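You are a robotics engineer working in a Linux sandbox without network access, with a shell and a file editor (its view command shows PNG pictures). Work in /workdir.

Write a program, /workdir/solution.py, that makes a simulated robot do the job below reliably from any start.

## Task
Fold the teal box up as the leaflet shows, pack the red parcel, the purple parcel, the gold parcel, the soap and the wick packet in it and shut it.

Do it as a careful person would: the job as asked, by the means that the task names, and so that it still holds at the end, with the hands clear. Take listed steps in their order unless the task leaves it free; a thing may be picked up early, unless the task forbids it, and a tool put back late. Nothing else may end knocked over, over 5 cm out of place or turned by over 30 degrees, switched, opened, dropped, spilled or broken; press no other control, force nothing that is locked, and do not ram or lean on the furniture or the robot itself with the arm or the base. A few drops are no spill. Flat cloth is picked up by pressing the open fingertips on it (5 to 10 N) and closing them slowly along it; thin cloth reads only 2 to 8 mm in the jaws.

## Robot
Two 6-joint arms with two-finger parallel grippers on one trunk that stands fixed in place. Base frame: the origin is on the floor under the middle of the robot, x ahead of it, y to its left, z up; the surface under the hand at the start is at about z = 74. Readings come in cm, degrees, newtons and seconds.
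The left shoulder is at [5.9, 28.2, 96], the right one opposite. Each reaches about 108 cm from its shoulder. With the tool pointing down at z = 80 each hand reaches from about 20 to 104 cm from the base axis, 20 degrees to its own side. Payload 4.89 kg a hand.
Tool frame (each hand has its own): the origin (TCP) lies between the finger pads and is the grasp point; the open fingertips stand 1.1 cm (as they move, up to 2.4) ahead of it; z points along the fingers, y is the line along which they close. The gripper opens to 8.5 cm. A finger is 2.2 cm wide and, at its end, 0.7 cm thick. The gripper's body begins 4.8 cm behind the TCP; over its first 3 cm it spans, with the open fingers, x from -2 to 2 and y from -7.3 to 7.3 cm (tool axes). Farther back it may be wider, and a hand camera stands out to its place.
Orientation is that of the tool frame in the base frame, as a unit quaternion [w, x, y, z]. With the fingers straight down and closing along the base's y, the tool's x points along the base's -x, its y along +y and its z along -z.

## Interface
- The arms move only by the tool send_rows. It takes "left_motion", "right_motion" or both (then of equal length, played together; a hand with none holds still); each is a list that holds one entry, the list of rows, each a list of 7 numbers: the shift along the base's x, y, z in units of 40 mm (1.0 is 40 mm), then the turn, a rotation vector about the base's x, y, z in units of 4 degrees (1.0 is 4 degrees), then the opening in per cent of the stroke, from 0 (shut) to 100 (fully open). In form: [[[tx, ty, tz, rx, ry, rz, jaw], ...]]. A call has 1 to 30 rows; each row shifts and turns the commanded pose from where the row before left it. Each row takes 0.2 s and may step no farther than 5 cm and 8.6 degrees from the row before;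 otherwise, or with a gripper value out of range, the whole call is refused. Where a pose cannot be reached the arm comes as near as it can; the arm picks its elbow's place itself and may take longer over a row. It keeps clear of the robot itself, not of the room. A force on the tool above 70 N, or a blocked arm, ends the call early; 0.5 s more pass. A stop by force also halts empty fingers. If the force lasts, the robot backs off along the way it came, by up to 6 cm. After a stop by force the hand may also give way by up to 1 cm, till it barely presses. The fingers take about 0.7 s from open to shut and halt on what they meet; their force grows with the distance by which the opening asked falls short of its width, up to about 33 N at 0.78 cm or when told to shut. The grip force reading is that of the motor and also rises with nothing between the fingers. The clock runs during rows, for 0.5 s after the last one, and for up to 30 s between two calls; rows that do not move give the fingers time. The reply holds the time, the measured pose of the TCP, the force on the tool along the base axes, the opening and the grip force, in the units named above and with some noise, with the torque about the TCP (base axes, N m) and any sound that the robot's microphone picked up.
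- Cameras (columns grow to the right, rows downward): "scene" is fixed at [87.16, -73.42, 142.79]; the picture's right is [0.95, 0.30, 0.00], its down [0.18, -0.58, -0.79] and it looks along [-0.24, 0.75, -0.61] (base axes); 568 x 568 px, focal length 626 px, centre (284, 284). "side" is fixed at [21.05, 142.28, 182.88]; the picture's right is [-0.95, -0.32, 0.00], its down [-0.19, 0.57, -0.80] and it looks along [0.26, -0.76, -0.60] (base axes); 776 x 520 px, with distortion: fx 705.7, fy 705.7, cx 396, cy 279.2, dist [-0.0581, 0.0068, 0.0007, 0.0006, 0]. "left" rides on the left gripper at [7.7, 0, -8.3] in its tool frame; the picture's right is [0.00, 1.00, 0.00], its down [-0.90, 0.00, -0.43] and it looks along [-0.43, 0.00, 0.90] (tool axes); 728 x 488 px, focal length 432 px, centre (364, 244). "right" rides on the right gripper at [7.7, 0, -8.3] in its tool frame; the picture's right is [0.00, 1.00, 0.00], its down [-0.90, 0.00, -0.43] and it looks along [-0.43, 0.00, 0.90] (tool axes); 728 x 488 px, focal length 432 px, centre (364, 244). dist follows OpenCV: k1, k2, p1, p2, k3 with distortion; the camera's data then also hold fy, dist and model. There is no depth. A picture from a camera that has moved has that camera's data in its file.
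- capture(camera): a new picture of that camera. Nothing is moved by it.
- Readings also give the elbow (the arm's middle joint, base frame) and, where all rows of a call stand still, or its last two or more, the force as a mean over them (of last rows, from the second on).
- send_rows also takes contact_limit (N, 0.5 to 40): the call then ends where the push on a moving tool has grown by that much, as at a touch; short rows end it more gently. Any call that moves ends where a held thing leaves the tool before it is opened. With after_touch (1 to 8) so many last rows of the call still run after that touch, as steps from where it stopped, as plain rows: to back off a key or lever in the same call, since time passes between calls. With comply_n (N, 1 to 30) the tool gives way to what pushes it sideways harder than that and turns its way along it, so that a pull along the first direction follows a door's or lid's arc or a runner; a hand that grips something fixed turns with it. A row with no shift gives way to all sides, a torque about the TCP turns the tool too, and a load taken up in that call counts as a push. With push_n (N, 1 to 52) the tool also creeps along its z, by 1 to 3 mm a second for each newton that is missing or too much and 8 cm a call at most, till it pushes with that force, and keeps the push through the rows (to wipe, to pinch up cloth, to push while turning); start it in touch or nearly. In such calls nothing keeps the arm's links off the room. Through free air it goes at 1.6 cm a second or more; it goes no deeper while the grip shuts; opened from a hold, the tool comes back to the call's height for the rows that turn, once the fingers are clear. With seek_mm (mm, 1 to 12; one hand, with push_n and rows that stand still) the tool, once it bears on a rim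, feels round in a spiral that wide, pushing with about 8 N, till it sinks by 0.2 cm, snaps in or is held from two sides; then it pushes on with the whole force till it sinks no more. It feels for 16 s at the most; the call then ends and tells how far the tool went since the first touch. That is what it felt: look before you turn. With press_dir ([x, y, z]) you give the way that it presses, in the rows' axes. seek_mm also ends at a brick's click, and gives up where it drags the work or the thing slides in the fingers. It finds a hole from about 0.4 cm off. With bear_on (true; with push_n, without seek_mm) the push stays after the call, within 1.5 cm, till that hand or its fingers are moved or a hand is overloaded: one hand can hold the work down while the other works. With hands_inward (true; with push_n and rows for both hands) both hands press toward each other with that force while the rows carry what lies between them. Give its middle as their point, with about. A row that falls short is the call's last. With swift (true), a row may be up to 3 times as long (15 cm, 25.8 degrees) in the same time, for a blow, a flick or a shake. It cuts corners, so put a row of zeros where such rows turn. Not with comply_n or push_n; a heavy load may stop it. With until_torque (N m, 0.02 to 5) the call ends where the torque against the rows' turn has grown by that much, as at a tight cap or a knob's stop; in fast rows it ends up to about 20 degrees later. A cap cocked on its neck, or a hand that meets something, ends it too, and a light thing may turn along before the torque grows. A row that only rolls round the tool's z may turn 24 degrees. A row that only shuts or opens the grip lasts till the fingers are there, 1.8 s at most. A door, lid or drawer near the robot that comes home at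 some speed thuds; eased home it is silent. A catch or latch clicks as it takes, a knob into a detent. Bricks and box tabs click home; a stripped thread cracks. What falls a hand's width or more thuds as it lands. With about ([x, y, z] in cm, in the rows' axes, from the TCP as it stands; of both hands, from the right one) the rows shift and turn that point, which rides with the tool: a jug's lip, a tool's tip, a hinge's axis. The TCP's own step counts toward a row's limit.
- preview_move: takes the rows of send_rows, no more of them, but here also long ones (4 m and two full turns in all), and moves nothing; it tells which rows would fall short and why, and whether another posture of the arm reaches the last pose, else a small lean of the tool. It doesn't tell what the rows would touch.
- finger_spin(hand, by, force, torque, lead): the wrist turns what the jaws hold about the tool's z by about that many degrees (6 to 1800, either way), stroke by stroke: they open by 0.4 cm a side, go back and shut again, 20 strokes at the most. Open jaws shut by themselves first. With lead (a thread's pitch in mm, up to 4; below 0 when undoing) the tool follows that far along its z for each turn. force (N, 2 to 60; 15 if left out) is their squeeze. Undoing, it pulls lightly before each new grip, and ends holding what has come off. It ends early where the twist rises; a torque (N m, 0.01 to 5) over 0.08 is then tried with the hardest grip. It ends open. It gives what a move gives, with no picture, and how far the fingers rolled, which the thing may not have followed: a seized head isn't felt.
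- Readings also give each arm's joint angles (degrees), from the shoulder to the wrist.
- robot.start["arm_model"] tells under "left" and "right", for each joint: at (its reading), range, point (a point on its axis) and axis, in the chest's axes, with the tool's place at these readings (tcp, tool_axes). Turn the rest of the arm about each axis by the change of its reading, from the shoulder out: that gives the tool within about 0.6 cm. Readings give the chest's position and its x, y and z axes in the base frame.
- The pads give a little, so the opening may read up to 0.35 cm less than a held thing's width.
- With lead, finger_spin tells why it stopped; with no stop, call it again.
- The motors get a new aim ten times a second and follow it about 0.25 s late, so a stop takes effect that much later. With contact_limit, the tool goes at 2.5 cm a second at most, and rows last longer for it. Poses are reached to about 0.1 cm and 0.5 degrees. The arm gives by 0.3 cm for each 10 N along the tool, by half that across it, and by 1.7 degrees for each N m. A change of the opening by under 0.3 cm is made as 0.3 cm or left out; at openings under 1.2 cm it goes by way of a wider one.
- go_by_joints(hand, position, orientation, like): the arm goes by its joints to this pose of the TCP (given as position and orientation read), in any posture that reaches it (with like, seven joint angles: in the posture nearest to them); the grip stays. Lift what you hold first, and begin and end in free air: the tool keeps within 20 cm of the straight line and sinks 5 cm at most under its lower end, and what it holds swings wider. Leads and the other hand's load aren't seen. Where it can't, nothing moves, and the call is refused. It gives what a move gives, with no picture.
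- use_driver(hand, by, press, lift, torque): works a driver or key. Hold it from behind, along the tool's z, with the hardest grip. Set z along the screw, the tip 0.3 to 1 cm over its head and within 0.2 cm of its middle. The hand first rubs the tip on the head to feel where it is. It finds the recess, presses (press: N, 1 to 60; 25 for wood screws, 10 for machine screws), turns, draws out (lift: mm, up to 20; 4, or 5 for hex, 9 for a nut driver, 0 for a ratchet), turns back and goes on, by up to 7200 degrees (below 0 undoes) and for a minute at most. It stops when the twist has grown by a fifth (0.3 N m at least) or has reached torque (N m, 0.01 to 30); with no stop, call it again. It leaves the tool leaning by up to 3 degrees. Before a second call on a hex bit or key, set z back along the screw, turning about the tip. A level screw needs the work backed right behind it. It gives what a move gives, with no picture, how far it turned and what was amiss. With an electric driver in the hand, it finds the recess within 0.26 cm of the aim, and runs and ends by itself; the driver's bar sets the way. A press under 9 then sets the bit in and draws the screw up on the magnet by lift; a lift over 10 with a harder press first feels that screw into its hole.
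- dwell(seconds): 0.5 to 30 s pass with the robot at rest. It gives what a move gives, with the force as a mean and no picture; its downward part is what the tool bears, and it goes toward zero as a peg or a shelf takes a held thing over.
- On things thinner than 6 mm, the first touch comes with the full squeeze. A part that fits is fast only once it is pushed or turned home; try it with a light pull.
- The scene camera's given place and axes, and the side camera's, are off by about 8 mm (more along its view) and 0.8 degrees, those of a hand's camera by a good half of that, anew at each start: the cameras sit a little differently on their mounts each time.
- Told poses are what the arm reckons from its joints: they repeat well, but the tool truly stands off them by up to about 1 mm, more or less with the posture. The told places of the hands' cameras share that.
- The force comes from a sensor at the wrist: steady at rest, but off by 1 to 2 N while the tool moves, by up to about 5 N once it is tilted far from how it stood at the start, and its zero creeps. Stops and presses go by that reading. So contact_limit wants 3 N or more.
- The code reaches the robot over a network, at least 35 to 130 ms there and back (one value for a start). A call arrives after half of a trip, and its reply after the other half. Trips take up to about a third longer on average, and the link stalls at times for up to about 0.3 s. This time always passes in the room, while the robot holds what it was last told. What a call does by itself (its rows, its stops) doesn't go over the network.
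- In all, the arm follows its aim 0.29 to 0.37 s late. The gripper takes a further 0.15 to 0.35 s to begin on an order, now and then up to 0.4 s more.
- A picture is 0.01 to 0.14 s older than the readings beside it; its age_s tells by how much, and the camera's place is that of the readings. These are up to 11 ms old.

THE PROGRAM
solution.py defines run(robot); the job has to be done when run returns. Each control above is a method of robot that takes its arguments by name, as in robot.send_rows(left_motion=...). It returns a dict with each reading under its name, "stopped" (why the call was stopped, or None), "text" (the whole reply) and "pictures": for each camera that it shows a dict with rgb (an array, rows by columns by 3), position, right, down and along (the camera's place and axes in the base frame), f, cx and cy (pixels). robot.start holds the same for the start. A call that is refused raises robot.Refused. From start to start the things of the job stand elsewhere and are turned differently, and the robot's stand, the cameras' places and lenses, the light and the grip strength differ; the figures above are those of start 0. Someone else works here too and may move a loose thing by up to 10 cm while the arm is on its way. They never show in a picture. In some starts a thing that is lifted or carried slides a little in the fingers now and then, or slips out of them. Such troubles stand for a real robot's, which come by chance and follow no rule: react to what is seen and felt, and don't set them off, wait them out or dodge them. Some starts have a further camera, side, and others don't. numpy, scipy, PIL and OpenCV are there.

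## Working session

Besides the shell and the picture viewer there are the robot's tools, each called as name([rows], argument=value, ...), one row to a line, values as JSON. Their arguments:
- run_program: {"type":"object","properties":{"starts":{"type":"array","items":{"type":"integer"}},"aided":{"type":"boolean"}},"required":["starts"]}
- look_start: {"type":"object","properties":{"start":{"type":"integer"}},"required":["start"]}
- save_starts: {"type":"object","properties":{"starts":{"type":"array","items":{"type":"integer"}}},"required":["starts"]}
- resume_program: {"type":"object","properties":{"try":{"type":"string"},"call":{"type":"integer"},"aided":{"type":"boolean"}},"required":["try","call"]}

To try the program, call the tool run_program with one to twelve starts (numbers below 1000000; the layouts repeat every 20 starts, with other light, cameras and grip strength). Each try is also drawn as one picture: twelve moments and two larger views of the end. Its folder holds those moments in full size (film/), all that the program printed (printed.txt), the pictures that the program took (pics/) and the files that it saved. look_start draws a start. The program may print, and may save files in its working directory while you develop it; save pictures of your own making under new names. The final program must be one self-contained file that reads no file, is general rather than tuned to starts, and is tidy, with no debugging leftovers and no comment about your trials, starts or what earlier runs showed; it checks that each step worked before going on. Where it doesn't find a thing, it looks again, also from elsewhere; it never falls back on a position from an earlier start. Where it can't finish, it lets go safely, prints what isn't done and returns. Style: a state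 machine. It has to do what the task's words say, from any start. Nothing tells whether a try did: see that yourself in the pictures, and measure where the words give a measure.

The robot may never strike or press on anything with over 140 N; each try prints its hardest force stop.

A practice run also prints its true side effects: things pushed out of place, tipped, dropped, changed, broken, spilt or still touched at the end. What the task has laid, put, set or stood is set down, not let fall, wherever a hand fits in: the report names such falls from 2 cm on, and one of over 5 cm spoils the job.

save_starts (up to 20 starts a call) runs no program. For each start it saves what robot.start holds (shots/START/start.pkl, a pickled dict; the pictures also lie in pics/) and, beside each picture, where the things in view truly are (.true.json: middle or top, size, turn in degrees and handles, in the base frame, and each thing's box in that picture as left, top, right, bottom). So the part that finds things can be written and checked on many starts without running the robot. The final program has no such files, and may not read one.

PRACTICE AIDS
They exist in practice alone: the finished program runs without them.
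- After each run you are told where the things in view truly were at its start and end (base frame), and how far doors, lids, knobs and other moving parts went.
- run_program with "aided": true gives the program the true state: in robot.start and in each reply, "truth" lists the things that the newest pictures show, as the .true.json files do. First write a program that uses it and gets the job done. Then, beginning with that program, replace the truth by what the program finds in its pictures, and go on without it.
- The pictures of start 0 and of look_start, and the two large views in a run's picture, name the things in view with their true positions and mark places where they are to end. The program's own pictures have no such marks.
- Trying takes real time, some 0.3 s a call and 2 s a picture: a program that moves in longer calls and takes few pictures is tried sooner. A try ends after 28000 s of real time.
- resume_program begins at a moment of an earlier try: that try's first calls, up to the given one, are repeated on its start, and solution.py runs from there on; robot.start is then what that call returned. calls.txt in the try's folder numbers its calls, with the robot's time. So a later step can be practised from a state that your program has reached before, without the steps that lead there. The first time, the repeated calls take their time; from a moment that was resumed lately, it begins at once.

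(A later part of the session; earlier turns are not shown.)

View /workdir/tmp/sc0.png

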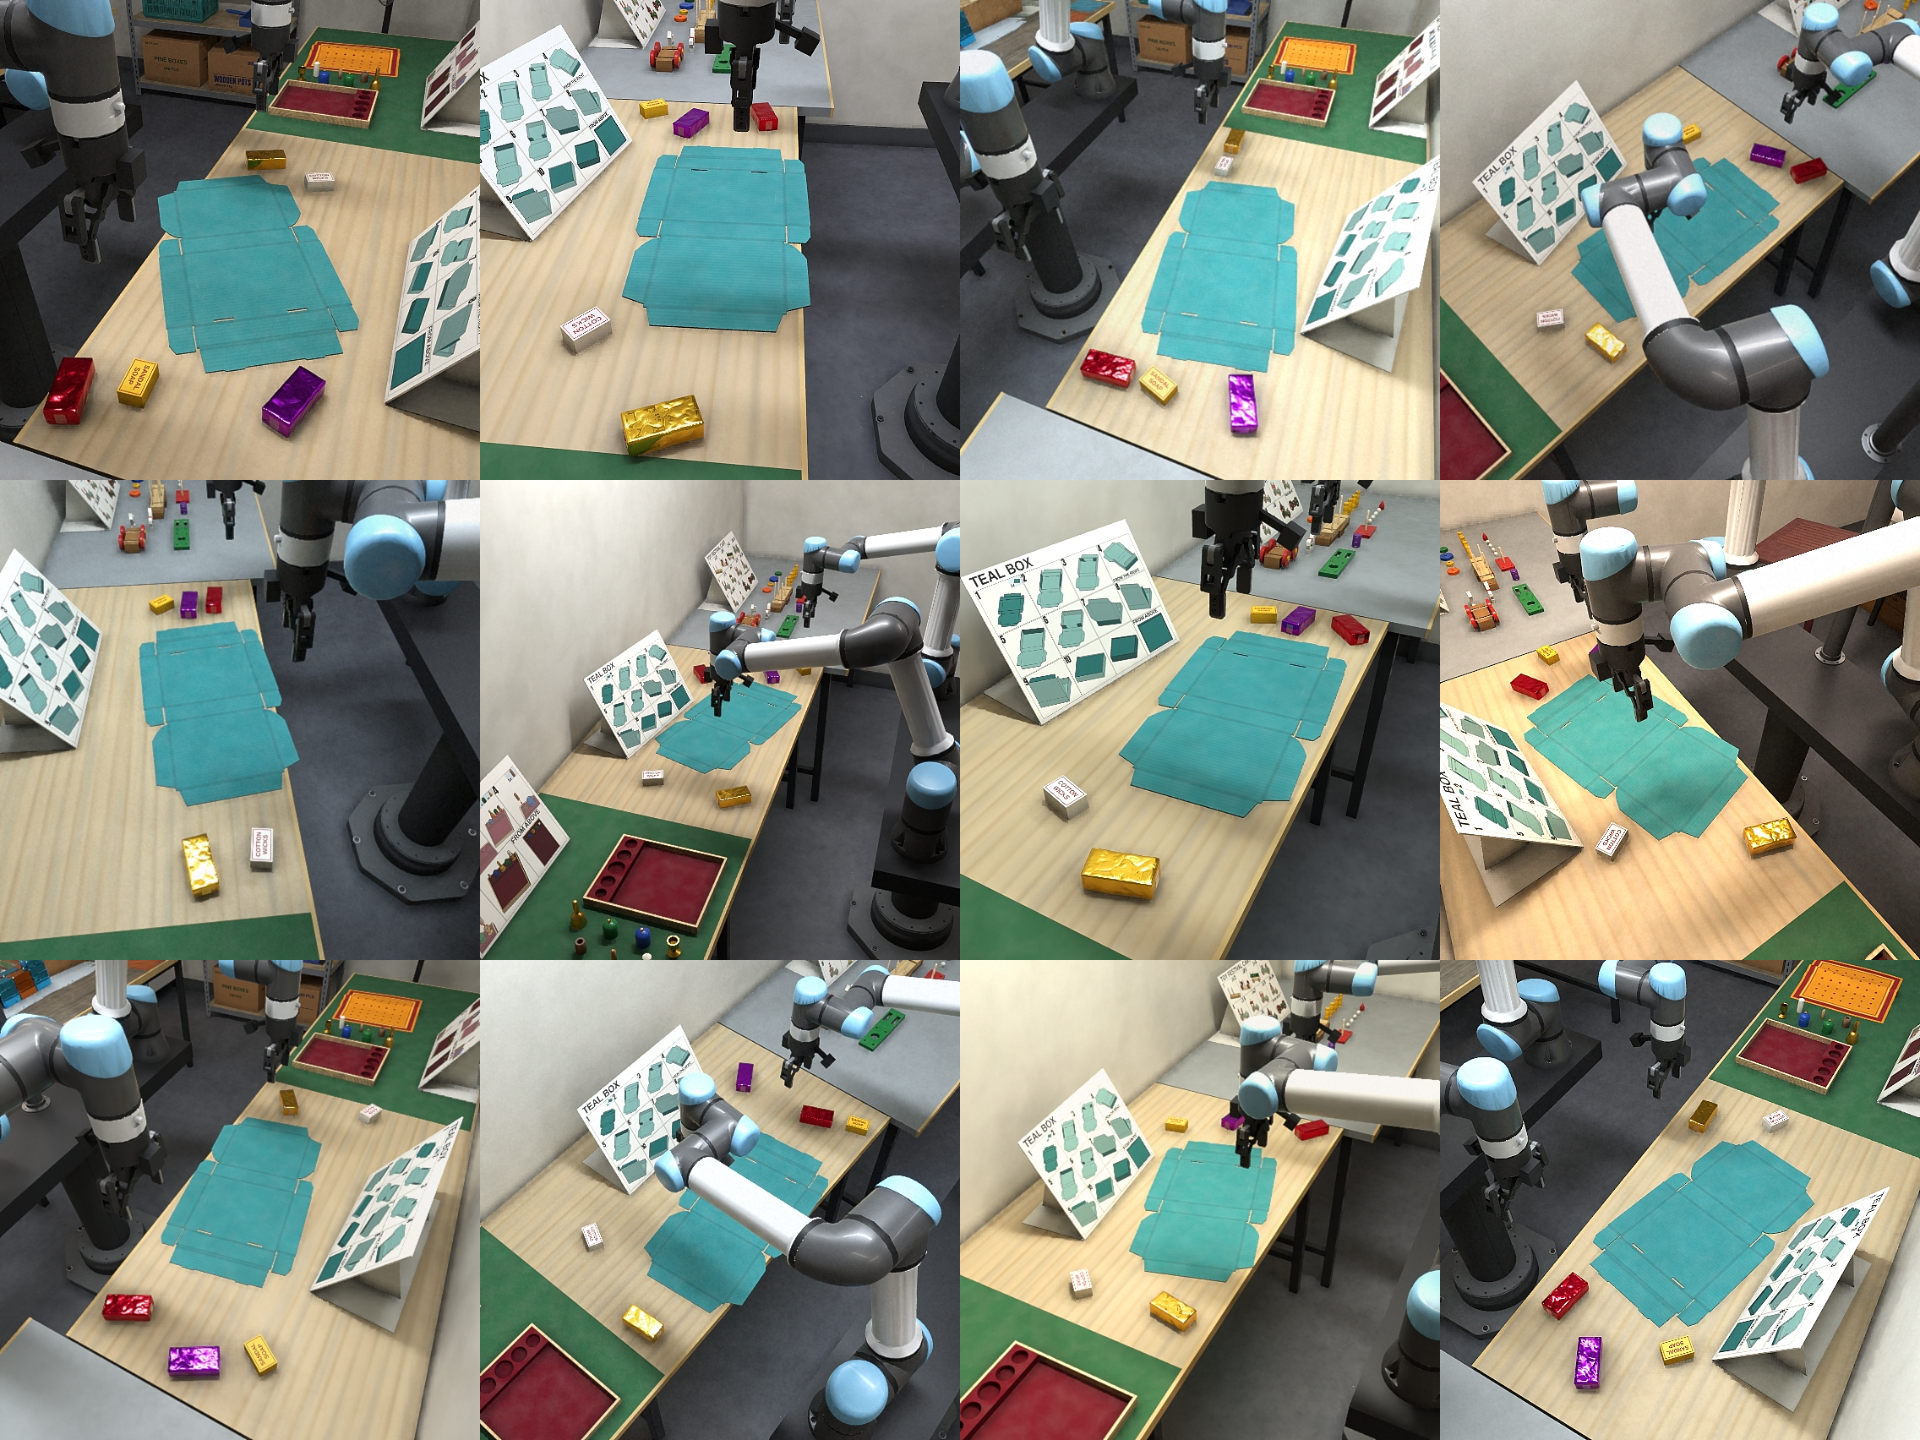

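View /workdir/tmp/sc1.png

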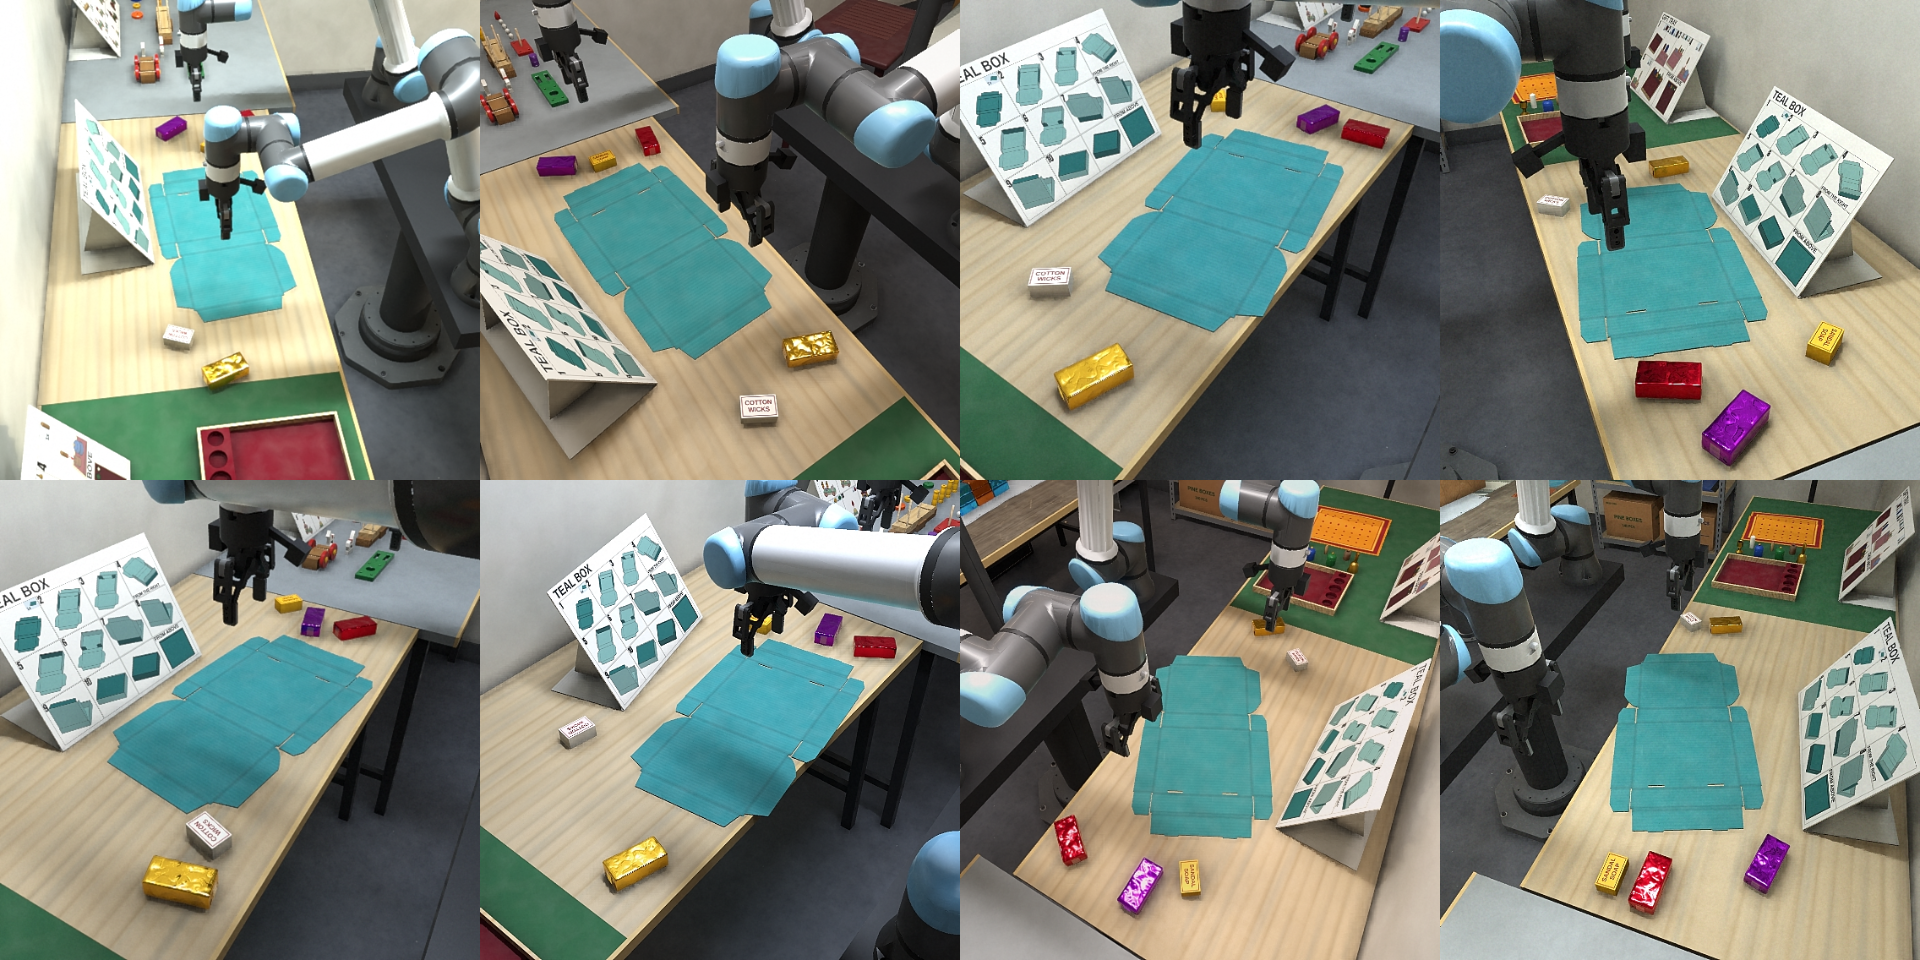

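```bash
cd /workdir; cat > lib0.py <<'EOF'
import numpy as np, cv2, math
from scipy.spatial.transform import Rotation as Rot, Slerp

def q2R(q):
    return Rot.from_quat([q[1], q[2], q[3], q[0]]).as_matrix()
def R2q(R):
    q = Rot.from_matrix(R).as_quat()
    return [q[3], q[0], q[1], q[2]]
def rot(axis, deg):
    a = np.asarray(axis, float)
    return Rot.from_rotvec(a/np.linalg.norm(a)*np.radians(deg)).as_matrix()
DOWN = np.diag([-1., 1., -1.])
X, Y, Z = np.eye(3)

class Arms:
    def __init__(s, robot):
        s.r = robot
        s.last = robot.start
        s.p = {h: np.array(robot.start[h+'_position'], float) for h in ('left', 'right')}
        s.R = {h: q2R(robot.start[h+'_orientation']) for h in ('left', 'right')}
        s.jaw = {h: 100. for h in ('left', 'right')}
    def move(s, h, p=None, R=None, jaw=None, step=4.0, turn=8.0, **kw):
        p = s.p[h] if p is None else np.asarray(p, float)
        R = s.R[h] if R is None else R
        jaw = s.jaw[h] if jaw is None else jaw
        d = p - s.p[h]; w = np.degrees(Rot.from_matrix(R @ s.R[h].T).as_rotvec())
        n = max(1, math.ceil(np.linalg.norm(d)/step), math.ceil(np.linalg.norm(w)/turn))
        rows = [[*map(float, d/n/4), *map(float, w/n/4), float(jaw)] for _ in range(n)]
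        for i in range(0, n, 30):
            s.last = s.r.send_rows(**{h+'_motion': [rows[i:i+30]]}, **kw)
        s.p[h], s.R[h], s.jaw[h] = p, R, jaw
        if s.last['stopped']:
            print('STOP', s.last['stopped'])
            s.p[h] = np.array(s.last[h+'_position'], float)
        return s.last
EOF
cat lib0.py > solution.py; cat >> solution.py <<'EOF'

def run(robot):
    print([m for m in dir(robot) if not m.startswith('_')])
    A = Arms(robot)
    c = np.array([65.1,-3.3,74.])
    A.move('left', [55,40,110])
    r = A.move('right', [65,-8,108], DOWN); print(r['text'], list(r['pictures']))
    r = robot.capture(camera='right'); print(r['text'])
    r = A.move('right', [80,-5,104], rot(Y,-30)@DOWN); print(r['text'])
    robot.capture(camera='right')
    r = A.move('right', [86,-12,101], rot(Y,-30)@DOWN); print(r['text'])
    robot.capture(camera='right')
    r = A.move('right', [86,2,101], rot(Y,-30)@DOWN); print(r['text'])
    robot.capture(camera='right')
    r = A.move('right', [84,2,92], rot(Y,-30)@DOWN); print(r['text'])
    robot.capture(camera='right')
    r = A.move('right', [84,-12,92], rot(Y,-30)@DOWN); print(r['text'])
    robot.capture(camera='right')
    robot.capture(camera='scene')
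    robot.capture(camera='side')
EOF
```

```text
(no output)
```

run_program(starts=[1], aided=true)

```text
start 1: the program ran to its end; ended at 13 s after 15 calls; force stops 0; side effects: none; picture: runs/002_start1/film.png
truly, at the start (base frame, cm): teal box middle [65.1, -3.3, 74.1], turned 1.0 degrees; red parcel middle [58.5, -38.3, 75.7], turned -74.0 degrees; teal box inside top [65.1, -3.1, 74.3], turned 1.0 degrees; purple parcel middle [76.4, -32.8, 75.7], turned -113.0 degrees; gold parcel middle [68.7, 54.3, 75.7], turned -157.0 degrees; soap middle [87.5, -40.4, 75.5], turned 32.0 degrees; wick packet middle [83.3, 38.5, 75.5], turned 47.0 degrees; teal box inner wall middle [65.5, -21.4, 74.1], turned to 0.0 degrees (shut 90.0, open 0.0); teal box left front ear middle [50.8, -16.4, 74.1], turned to 0.0 degrees (shut 90.0, open 0.0); teal box wall top middle [65.5, -18.7, 74.1], turned to -0.0 degrees (shut 90.0, open 0.0); teal box front wall middle [65.4, -15.9, 74.1], turned to -0.0 degrees (shut 90.0, open 0.0); teal box lid middle [64.5, 21.5, 74.1], turned to 0.0 degrees (shut 90.0, open 0.0); teal box left lid wing middle [50.8, 21.5, 74.1], turned to 0.0 degrees (shut 90.0, open 0.0); teal box lid flap middle [64.2, 33.1, 74.1], turned to 0.0 degrees (shut 90.0, open 0.0); teal box back wall middle [64.8, 9.4, 74.1], turned to -0.0 degrees (shut 90.0, open 0.0); teal box left back ear middle [50.2, 9.0, 74.1], turned to 0.0 degrees (shut 90.0, open 0.0)
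truly, at the end (base frame, cm): teal box middle [65.1, -3.3, 74.1], turned 1.0 degrees; red parcel middle [58.5, -38.3, 75.7], turned -74.0 degrees; teal box inside top [65.1, -3.1, 74.3], turned 1.0 degrees; purple parcel middle [76.4, -32.8, 75.7], turned -113.0 degrees; gold parcel middle [68.7, 54.3, 75.7], turned -157.0 degrees; soap middle [87.5, -40.4, 75.5], turned 32.0 degrees; wick packet middle [83.3, 38.5, 75.5], turned 47.0 degrees; teal box right front ear middle [80.0, -15.6, 74.1], turned to 0.0 degrees (shut 90.0, open 0.0); teal box right side middle [79.7, -2.9, 74.1], turned to 0.0 degrees (shut 90.0, open 0.0); leaflet middle [104.3, -6.3, 87.3], turned -104.0 degrees; teal box front wall middle [65.4, -15.9, 74.1], turned to -0.0 degrees (shut 90.0, open 0.0); teal box wall top middle [65.5, -18.7, 74.1], turned to -0.0 degrees (shut 90.0, open 0.0); teal box inner wall middle [65.5, -21.4, 74.1], turned to 0.0 degrees (shut 90.0, open 0.0); teal box right back ear middle [79.4, 9.7, 74.1], turned to 0.0 degrees (shut 90.0, open 0.0); teal box back wall middle [64.8, 9.4, 74.1], turned to -0.0 degrees (shut 90.0, open 0.0); teal box lid flap middle [64.2, 33.1, 74.1], turned to 0.0 degrees (shut 90.0, open 0.0)
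truly, parts that move: teal box inner wall turns from 90 (shut) to 0 (open) degrees: 0 at the start, 0 to 0 on the way, 0 at the end; teal box left front ear turns from 90 (shut) to 0 (open) degrees: 0 at the start, 0 to 0 on the way, 0 at the end; teal box wall top turns from 90 (shut) to 0 (open) degrees: -0 at the start, -0 to -0 on the way, -0 at the end; teal box front wall turns from 90 (shut) to 0 (open) degrees: -0 at the start, -0 to -0 on the way, -0 at the end; teal box lid turns from 90 (shut) to 0 (open) degrees: 0 at the start, 0 to 0 on the way, 0 at the end; teal box left lid wing turns from 90 (shut) to 0 (open) degrees: 0 at the start, 0 to 0 on the way, 0 at the end; teal box lid flap turns from 90 (shut) to 0 (open) degrees: 0 at the start, 0 to 0 on the way, 0 at the end; teal box back wall turns from 90 (shut) to 0 (open) degrees: -0 at the start, -0 to -0 on the way, -0 at the end
.91]
right joints allow a turn about the tool's z of: [160.0, -180.0]
chest position: [-0.01, 0.0, 95.99]
chest axes: [[1.0, 0.0, 0.0001], [0.0, 1.0, 0.0], [-0.0001, 0.0, 1.0]]
time_s: 8.9
left_position: [55.01, 40.01, 110.03]
left_orientation: [0.001, 0.0, 1.0, -0.001]
left_force: [-0.1, 0.4, 0.1]
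left_wrist_torque: [-0.06, -0.01, 0.0]
left_grip_width: 8.53
left_grip_force: 0.0
left_joint angles: [-13.6, -2.5, 0.0, 98.7, 96.3, 89.9, -13.6]
left_elbow: [4.41, 40.88, 138.48]
right_position: [86.03, 1.96, 100.99]
right_orientation: [0.259, 0.001, 0.966, -0.002]
right_force: [-0.9, -0.1, -0.4]
right_wrist_torque: [0.01, -0.1, 0.02]
right_grip_width: 8.53
right_grip_force: 0.1
right_joint angles: [23.4, 49.5, 0.0, 49.8, 127.2, 101.6, 20.5]
right_elbow: [35.4, -28.5, 123.6]
right joints allow a turn about the tool's z of: [150.0, -190.0]
chest position: [-0.01, 0.0, 95.99]
chest axes: [[1.0, 0.0, 0.0], [0.0, 1.0, 0.0], [0.0, 0.0, 1.0]]
time_s: 11.1
left_position: [55.01, 40.01, 110.03]
left_orientation: [0.001, 0.0, 1.0, -0.001]
left_force: [0.1, 0.5, -0.1]
left_wrist_torque: [-0.08, 0.01, 0.01]
left_grip_width: 8.53
left_grip_force: 0.1
left_joint angles: [-13.6, -2.5, 0.0, 98.7, 96.3, 89.9, -13.6]
left_elbow: [4.41, 40.88, 138.48]
right_position: [84.02, 2.05, 92.02]
right_orientation: [0.259, 0.0, 0.966, -0.001]
right_force: [-0.6, -0.3, -0.1]
right_wrist_torque: [0.04, -0.05, 0.04]
right_grip_width: 8.53
right_grip_force: 0.1
right_joint angles: [24.1, 50.8, 0.0, 61.0, 139.6, 101.9, 21.1]
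right_elbow: [35.81, -27.89, 122.91]
right joints allow a turn about the tool's z of: [150.0, -190.0]
chest position: [-0.01, 0.0, 95.99]
chest axes: [[1.0, 0.0, 0.0], [0.0, 1.0, 0.0], [0.0, 0.0, 1.0]]
time_s: 12.7
left_position: [55.02, 39.99, 110.02]
left_orientation: [0.001, 0.0, 1.0, -0.001]
left_force: [-0.4, 0.4, -0.2]
left_wrist_torque: [-0.07, -0.06, 0.02]
left_grip_width: 8.53
left_grip_force: 0.0
left_joint angles: [-13.6, -2.5, 0.0, 98.7, 96.3, 89.8, -13.6]
left_elbow: [4.41, 40.88, 138.48]
right_position: [83.95, -11.98, 91.98]
right_orientation: [0.26, -0.001, 0.966, 0.0]
right_force: [-0.4, -0.3, -0.5]
right_wrist_torque: [0.03, -0.05, 0.03]
right_grip_width: 8.53
right_grip_force: 0.0
right_joint angles: [13.8, 41.9, 0.0, 78.0, 149.3, 96.9, 12.0]
right_elbow: [33.4, -34.5, 127.6]
right joints allow a turn about the tool's z of: [160.0, -180.0]
chest position: [-0.01, -0.01, 95.99]
chest axes: [[1.0, -0.0001, 0.0], [0.0001, 1.0, 0.0001], [0.0, -0.0001, 1.0]]
```

```bash
cd /workdir; ls -R runs/002_start1; head -c 3000 runs/002_start1/printed.txt; cat runs/002_start1/calls.txt
```

```text
runs/002_start1:
calls.txt
film
film.png
pics
printed.txt
solution.py

runs/002_start1/film:
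00_0s.png
01_0s.png
02_5s.png
03_5s.png
04_5s.png
05_11s.png
06_11s.png
07_13s.png
08_13s.png
09_13s.png
10_13s.png
11_13s.png

runs/002_start1/pics:
000_left.json
000_left.png
000_right.json
000_right.png
000_scene.json
000_scene.png
000_side.json
000_side.png
003_right.json
003_right.png
006_right.json
006_right.png
008_right.json
008_right.png
010_right.json
010_right.png
013_right.json
013_right.png
015_right.json
015_right.png
016_scene.json
016_scene.png
017_side.json
017_side.png
['Refused', 'start']
time_s: 3.6
left_position: [54.96, 40.04, 110.03]
left_orientation: [0.001, 0.0, 1.0, -0.001]
left_force: [-0.6, 0.3, 0.4]
left_wrist_torque: [-0.03, -0.08, 0.02]
left_grip_width: 8.53
left_grip_force: 0.0
left_joint angles: [-13.6, -2.5, 0.0, 98.7, 96.3, 89.9, -13.6]
left_elbow: [4.3, 40.9, 138.5]
right_position: [64.93, -7.91, 107.97]
right_orientation: [-0.001, 0.0, 1.0, -0.002]
right_force: [-0.3, -0.3, -0.5]
right_wrist_torque: [0.06, -0.05, -0.01]
right_grip_width: 8.53
right_grip_force: 0.1
right_joint angles: [18.7, 24.6, 0.0, 69.0, 93.4, 90.1, 18.7]
right_elbow: [22.52, -35.59, 134.58]
right joints allow a turn about the tool's z of: [150.0, -190.0]
chest position: [-0.01, 0.0, 95.99]
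chest axes: [[1.0, 0.0001, 0.0], [-0.0001, 1.0, 0.0], [0.0, 0.0, 1.0]] []
taken
time_s: 5.1
left_position: [54.97, 40.04, 110.01]
left_orientation: [0.001, 0.0, 1.0, -0.001]
left_force: [-0.5, 0.4, 0.3]
left_wrist_torque: [-0.07, -0.07, 0.01]
left_grip_width: 8.53
left_grip_force: 0.2
left_joint angles: [-13.6, -2.5, 0.0, 98.7, 96.3, 89.9, -13.6]
left_elbow: [4.41, 40.88, 138.48]
right_position: [79.91, -4.91, 104.04]
right_orientation: [0.257, 0.001, 0.966, -0.002]
right_force: [-0.7, -0.6, -0.2]
right_wrist_torque: [0.07, -0.1, 0.06]
right_grip_width: 8.53
right_grip_force: 0.0
right_joint angles: [20.3, 35.0, 0.0, 70.6, 133.8, 100.0, 17.7]
right_elbow: [28.61, -32.89, 130.8]
right joints allow a turn about the tool's z of: [150.0, -190.0]
chest position: [-0.02, 0.0, 95.99]
chest axes: [[1.0, 0.0, 0.0001], [0.0, 1.0, 0.0], [-0.0001, 0.0, 1.0]]
time_s: 6.5
left_position: [54.98, 40.05, 110.0]
left_orientation: [0.001, 0.0, 1.0, -0.001]
left_force: [-0.2, 0.3, 0.3]
left_wrist_torque: [-0.06, -0.04, 0.01]
left_grip_width: 8.53
left_grip_force: 0.0
left_joint angles: [-13.6, -2.5, 0.0, 98.7, 96.3, 89.9, -13.6]
left_elbow: [4.41, 40.88, 138.48]
right_position: [85.95, -11.98, 101.03]
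right_orientation: [0.259, -0.001, 0.966, 0.0]
right_force: [-0.6, 0.0, -0.6]
right_wrist_torque: [0.0, -0.08, 0.03]
right_grip_width: 8.53
right_grip_force: 0.1
right_joint angles: [13.5, 39.3, 0.0, 68.2, 136.8, 96.7, 11.7]
right_elbow: [31.99, -34.99, 128.91]
right joints allow a turn about the tool's z of: [160.0, -180.0]
chest position: [-0.01, 0.0, 95.99]
chest axes: [[1.0, 0.0, 0.0001], [0.0, 1.0, 0.0], [-0.0001, 0.0, 1.0]]
time_s: 8.9
left_position: [55.01, 40.01, 110.03]
left_orientation: [0.001, 0.0, 1.0, -0.001]
left_force: [-0.1, 0.4, 0.1]
left_wrist_torque: [-0.06, -0.01, 0.0]
left_grip_width: 8.53
left_grip_force: 0.0
left_joint angles: [-13.6, -2.5, 0.0, 98.7, 96.3, 89.9, -13.6]
left_elbow: [4.41, 40.88, 138.48]
right_position: [86.03, 1.96, 100.99]
right_orientation: [0.259, 0.001, 0.966, -0.002]
right_force: [-0.9, -0.1, -0.4]
right_wrist_torque: [0.01, -0.1, 0.02]
right_grip_width: 8.53
right_grip_force: 0.1
right_joint angles: [23.4, 49.5, 0.0, 49.8, 127.2, 101.6, 20.5]
right_elbow: [35.4, -28.5, 123.6]
right joints allow a turn about the to1 1.7 s send_rows
2 3.6 s send_rows
3 3.6 s capture
4 5.1 s send_rows
5 5.2 s capture
6 6.5 s send_rows
7 6.5 s capture
8 8.9 s send_rows
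9 9.0 s capture
10 11.1 s send_rows
11 11.2 s capture
12 12.7 s send_rows
13 12.7 s capture
14 12.8 s capture
15 12.9 s capture
```

View /workdir/runs/002_start1/pics/003_right.png

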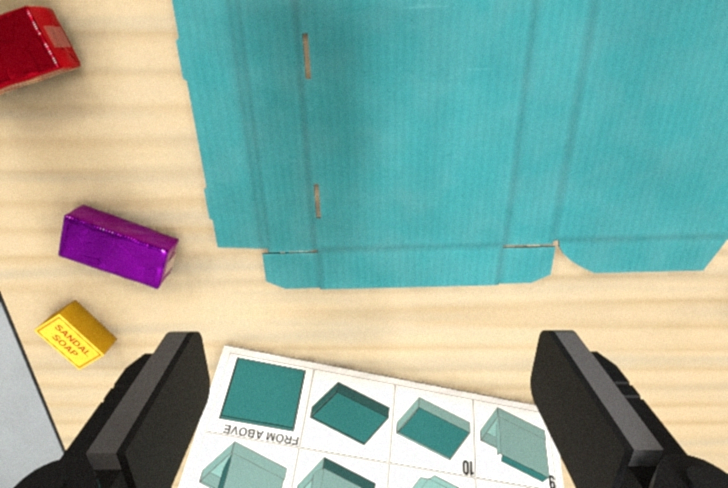

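```bash
cd /workdir; python3 -c "
import cv2,numpy as np
p='runs/002_start1/pics/'
a=[cv2.imread(p+n+'_right.png') for n in ['006','008','010','013','015']]
cv2.imwrite('tmp/a.png',np.vstack([np.hstack(a[:2]),np.hstack(a[2:4])]))
cv2.imwrite('tmp/b.png',cv2.resize(a[0],None,fx=2.5,fy=2.5,interpolation=cv2.INTER_CUBIC))
"
```

```text
(no output)
```

View /workdir/tmp/a.png

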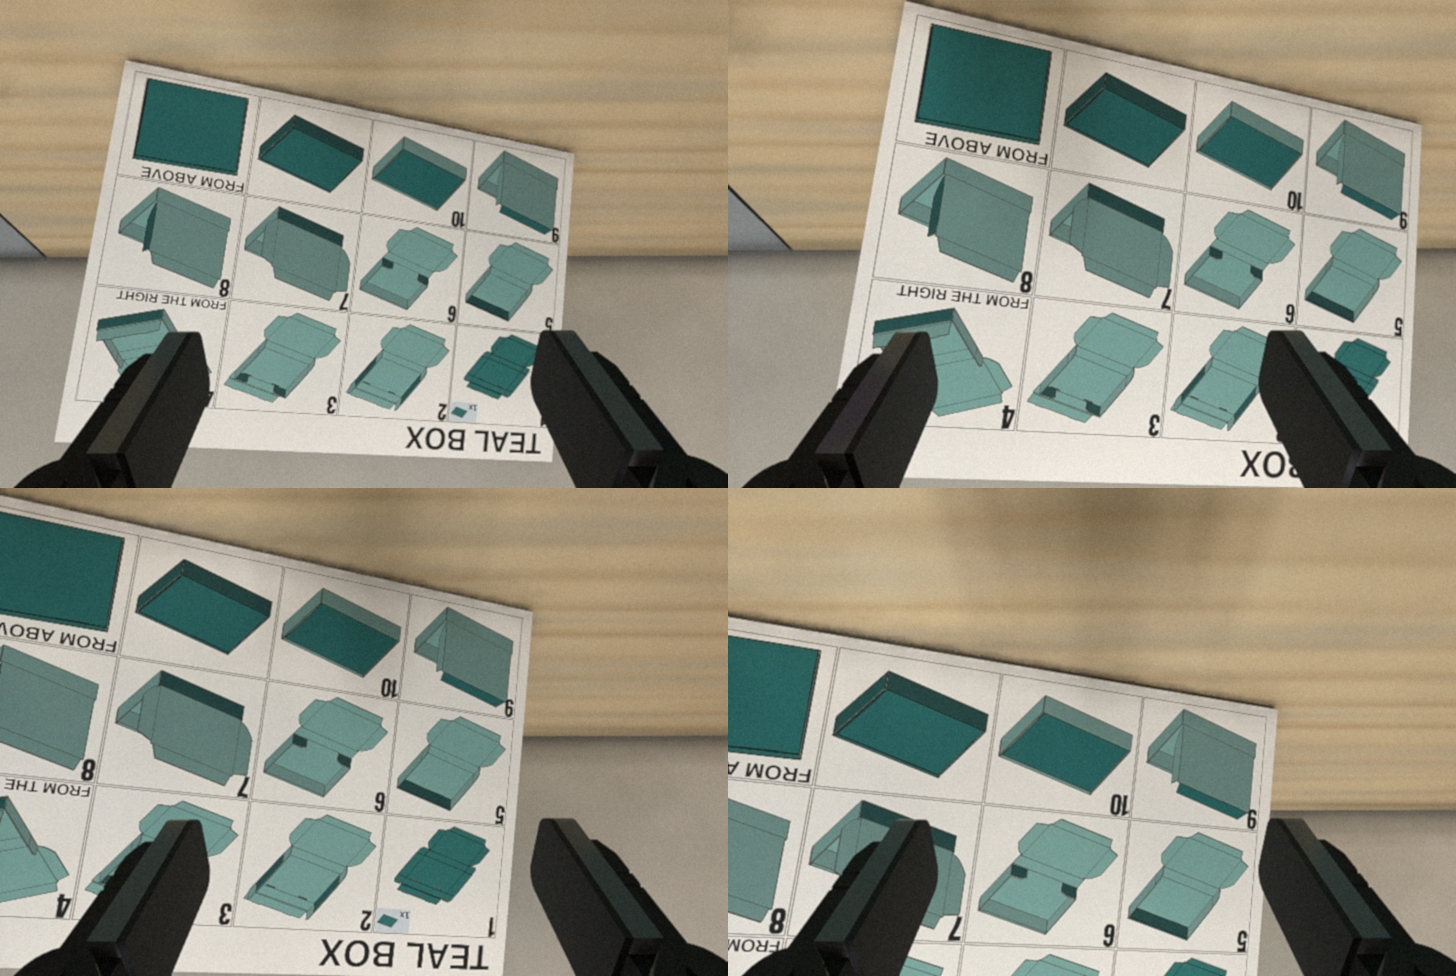

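```bash
cd /workdir; python3 -c "
import cv2,numpy as np
p='runs/002_start1/pics/'
a=[cv2.imread(p+n+'_right.png') for n in ['006','008','010','013','015']]
for i in (1,2,3,4):
  cv2.imwrite(f'tmp/b{i}.png',cv2.resize(a[i][::-1,::-1],None,fx=2.2,fy=2.2,interpolation=cv2.INTER_CUBIC))
"
```

```text
(no output)
```

View /workdir/tmp/b1.png

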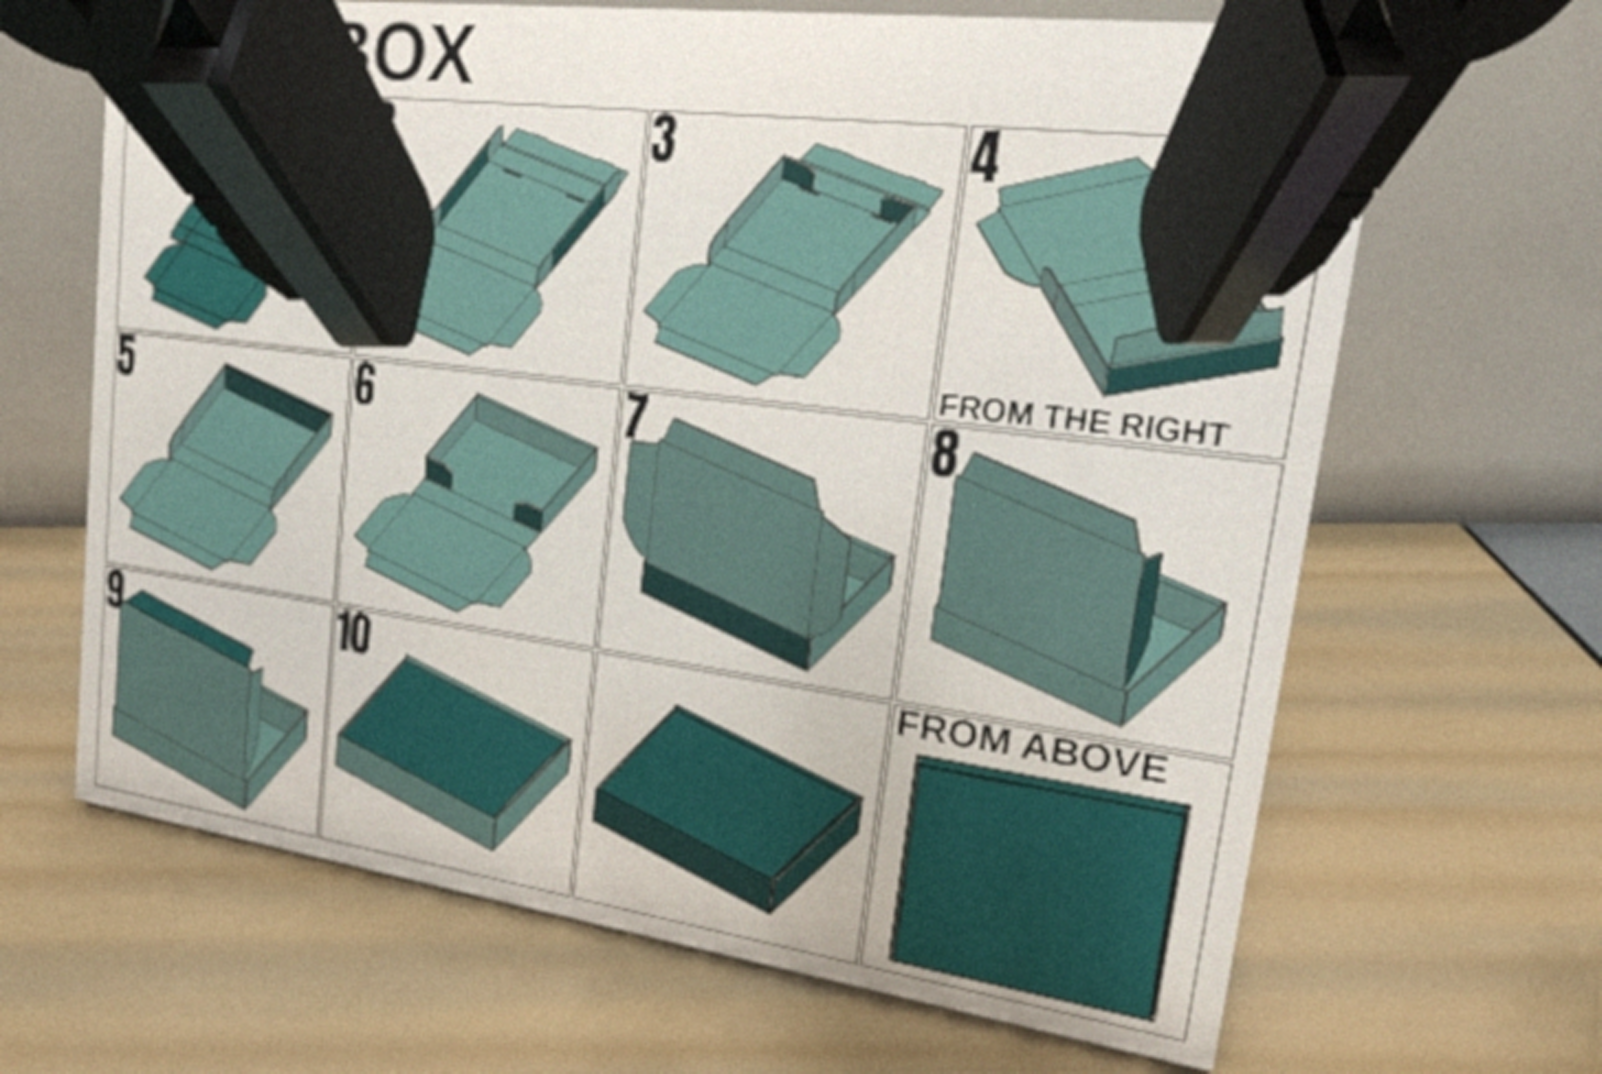

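View /workdir/tmp/b3.png

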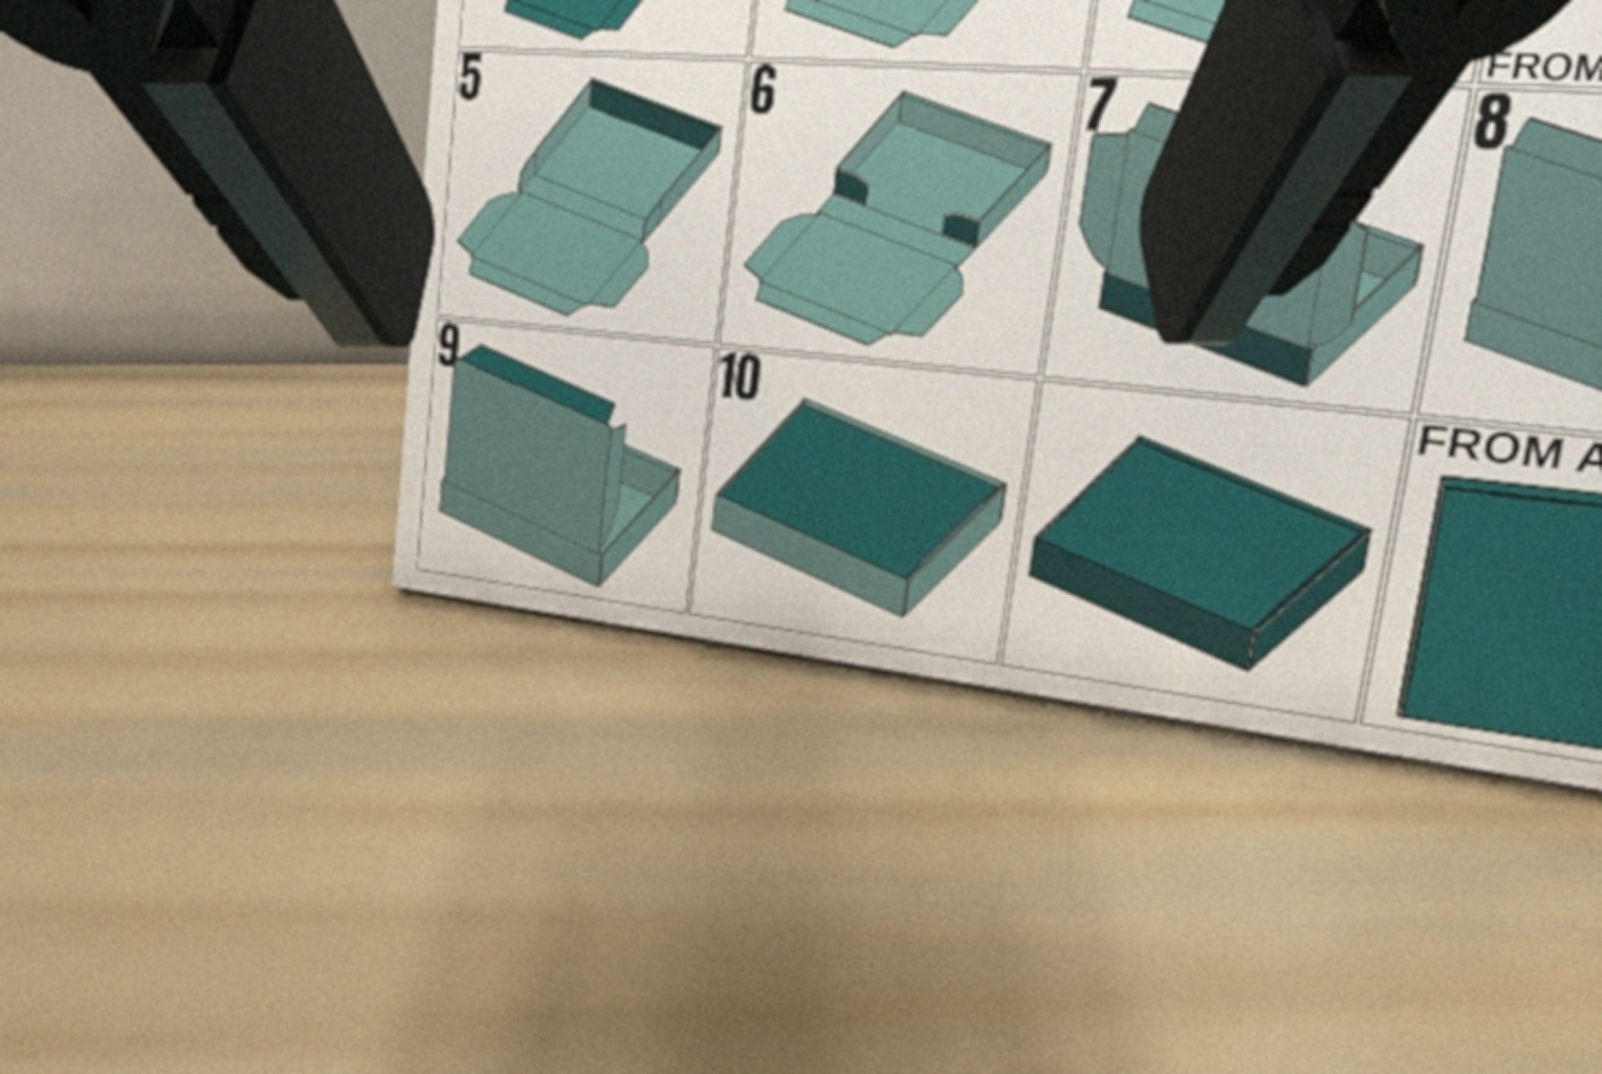

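```bash
cd /workdir
cat > lib0.py <<'EOF'
import numpy as np, cv2, math, pickle
from scipy.spatial.transform import Rotation as Rot, Slerp
np.set_printoptions(precision=2, suppress=True, linewidth=200)

def q2R(q):
    return Rot.from_quat([q[1], q[2], q[3], q[0]]).as_matrix()
def R2q(R):
    q = Rot.from_matrix(R).as_quat()
    return [q[3], q[0], q[1], q[2]]
def rot(axis, deg):
    a = np.asarray(axis, float)
    return Rot.from_rotvec(a/np.linalg.norm(a)*np.radians(deg)).as_matrix()
DOWN = np.diag([-1., 1., -1.])
X, Y, Z = np.eye(3)
HANDS = ('left', 'right')

class Arms:
    """all poses in the box frame"""
    def __init__(s, robot, o, yaw):
        s.r = robot
        s.last = robot.start
        s.o = np.array(o, float); s.B = rot(Z, yaw)
        s.p = {h: np.array(robot.start[h+'_position'], float) for h in HANDS}
        s.R = {h: q2R(robot.start[h+'_orientation']) for h in HANDS}
        s.jaw = {h: min(100., robot.start[h+'_grip_width']/8.5*100) for h in HANDS}
        for h in HANDS:
            if s.jaw[h] < 3: s.jaw[h] = 0.
    def pos(s, h): return s.B.T @ (np.array(s.last[h+'_position']) - s.o)
    def cmd(s, h): return s.B.T @ (s.p[h] - s.o)
    def ori(s, h): return s.B.T @ s.R[h]
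    def force(s, h): return s.B.T @ np.array(s.last[h+'_force'])
    def rows(s, h, pts, step, turn):
        out = []
        p0, R0, j0 = s.p[h], s.R[h], s.jaw[h]
        for w in pts:
            p, R, j = (list(w) + [None, None])[:3]
            p = p0 if p is None else s.o + s.B @ np.asarray(p, float)
            R = R0 if R is None else s.B @ R
            j = j0 if j is None else j
            d = p - p0; w = np.degrees(Rot.from_matrix(R @ R0.T).as_rotvec())
            n = max(1, math.ceil(np.linalg.norm(d)/step), math.ceil(np.linalg.norm(w)/turn))
            out += [[*map(float, d/n/4), *map(float, w/n/4), float(j)] for _ in range(n)]
            p0, R0, j0 = p, R, j
        s.p[h], s.R[h], s.jaw[h] = p0, R0, j0
        return out
    def path(s, left=None, right=None, step=4.0, turn=8.0, hold=0, **kw):
        rows = {h: s.rows(h, w, step, turn) for h, w in (('left', left), ('right', right)) if w}
        n = max(map(len, rows.values())) + hold
        for h in rows:
            rows[h] += [[0.]*6 + [float(s.jaw[h])]] * (n - len(rows[h]))
        for i in range(0, n, 30):
            s.last = s.r.send_rows(**{h+'_motion': [rows[h][i:i+30]] for h in rows}, **kw)
            if s.last['stopped']:
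                print('STOP', s.last['stopped'])
                break
        if s.last['stopped'] or 'push_n' in kw:
            for h in rows:
                s.p[h] = np.array(s.last[h+'_position'], float)
                s.R[h] = q2R(s.last[h+'_orientation'])
        extra = [l for l in s.last['text'].split('\n') if not l.startswith(('left_', 'right_', 'chest', 'time_s', 'left joints', 'right joints'))]
        if extra: print('   >>', extra)
        return s.last
    def move(s, h, p=None, R=None, jaw=None, **kw):
        return s.path(**{h: [(p, R, jaw)]}, **kw)
    def say(s, tag, *hs):
        print(tag, *[f"{h[0]} p{s.pos(h)} c{s.cmd(h)} F{s.force(h)} w{s.last[h+'_grip_width']}" for h in (hs or HANDS)])
    def truth(s, cams=('scene',), show=True):
        T = {}
        for c in cams:
            r = s.r.capture(camera=c)
            for t in r.get('truth', []): T[t['name']] = t
        if show: s.show(T)
        return T
    def show(s, T=None):
        if T is None: T = {t['name']: t for t in s.last.get('truth', [])}
        b = T.get('teal box')
        print('   T', (s.B.T @ (np.array(b['centre']) - s.o), b['yaw'], b['tilt']) if b else '', {n[9:]: t['now'] for n, t in T.items() if 'now' in t and abs(t['now']) > 0.5})
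def T(yaw=0, tilt=0, toward=0):
    """tool down, rolled by yaw about z, then tip swung by tilt toward the compass direction `toward`"""
    d = np.array([math.cos(math.radians(toward)), math.sin(math.radians(toward)), 0])
    return rot(np.cross(d, Z), tilt) @ rot(Z, yaw) @ DOWN
EOF
cat lib0.py > solution.py; cat >> solution.py <<'EOF'

def run(robot):
    A = Arms(robot, [65.1,-3.3,74.], 1.4)
    print(robot.start['truth'][:2])
    A.move('left', [-10,50,36], T())
    cam = T(0,25.4,180)
    for p in ([-4,-12,26],[-4,3,26],[8,3,26],[8,-12,26]):
        A.move('right', np.array(p)-[3.5,0,0], cam, 0, hold=2); robot.capture(camera='right')
    A.move('right', [-10,-30,30], T())
    for p in ([-4,26,26],[8,26,26]):
        A.move('left', np.array(p)-[3.5,0,0], cam, 0, hold=2); robot.capture(camera='left')
    A.move('left', [0,12,12], T())
    A.move('left', [0,12,4], T())
    A.move('left', [0,12,1.5], contact_limit=5, step=0.3); A.say('touch floor')
    A.path(left=[(None,)], hold=2); A.say('rest')
    A.path(left=[(None,)], hold=2); A.say('rest')
    A.move('left', A.cmd('left')+[0,0,1.0]); A.say('up 1')
    A.move('right', [18.5,-3,20], T(90)); 
    A.move('right', [18.5,-3,4], T(90)); 
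    A.move('right', [18.5,-3,1.5], contact_limit=5, step=0.3); A.say('touch table')
    A.show()
    A.truth(('scene','side','left','right'))
EOF
```

```text
(no output)
```

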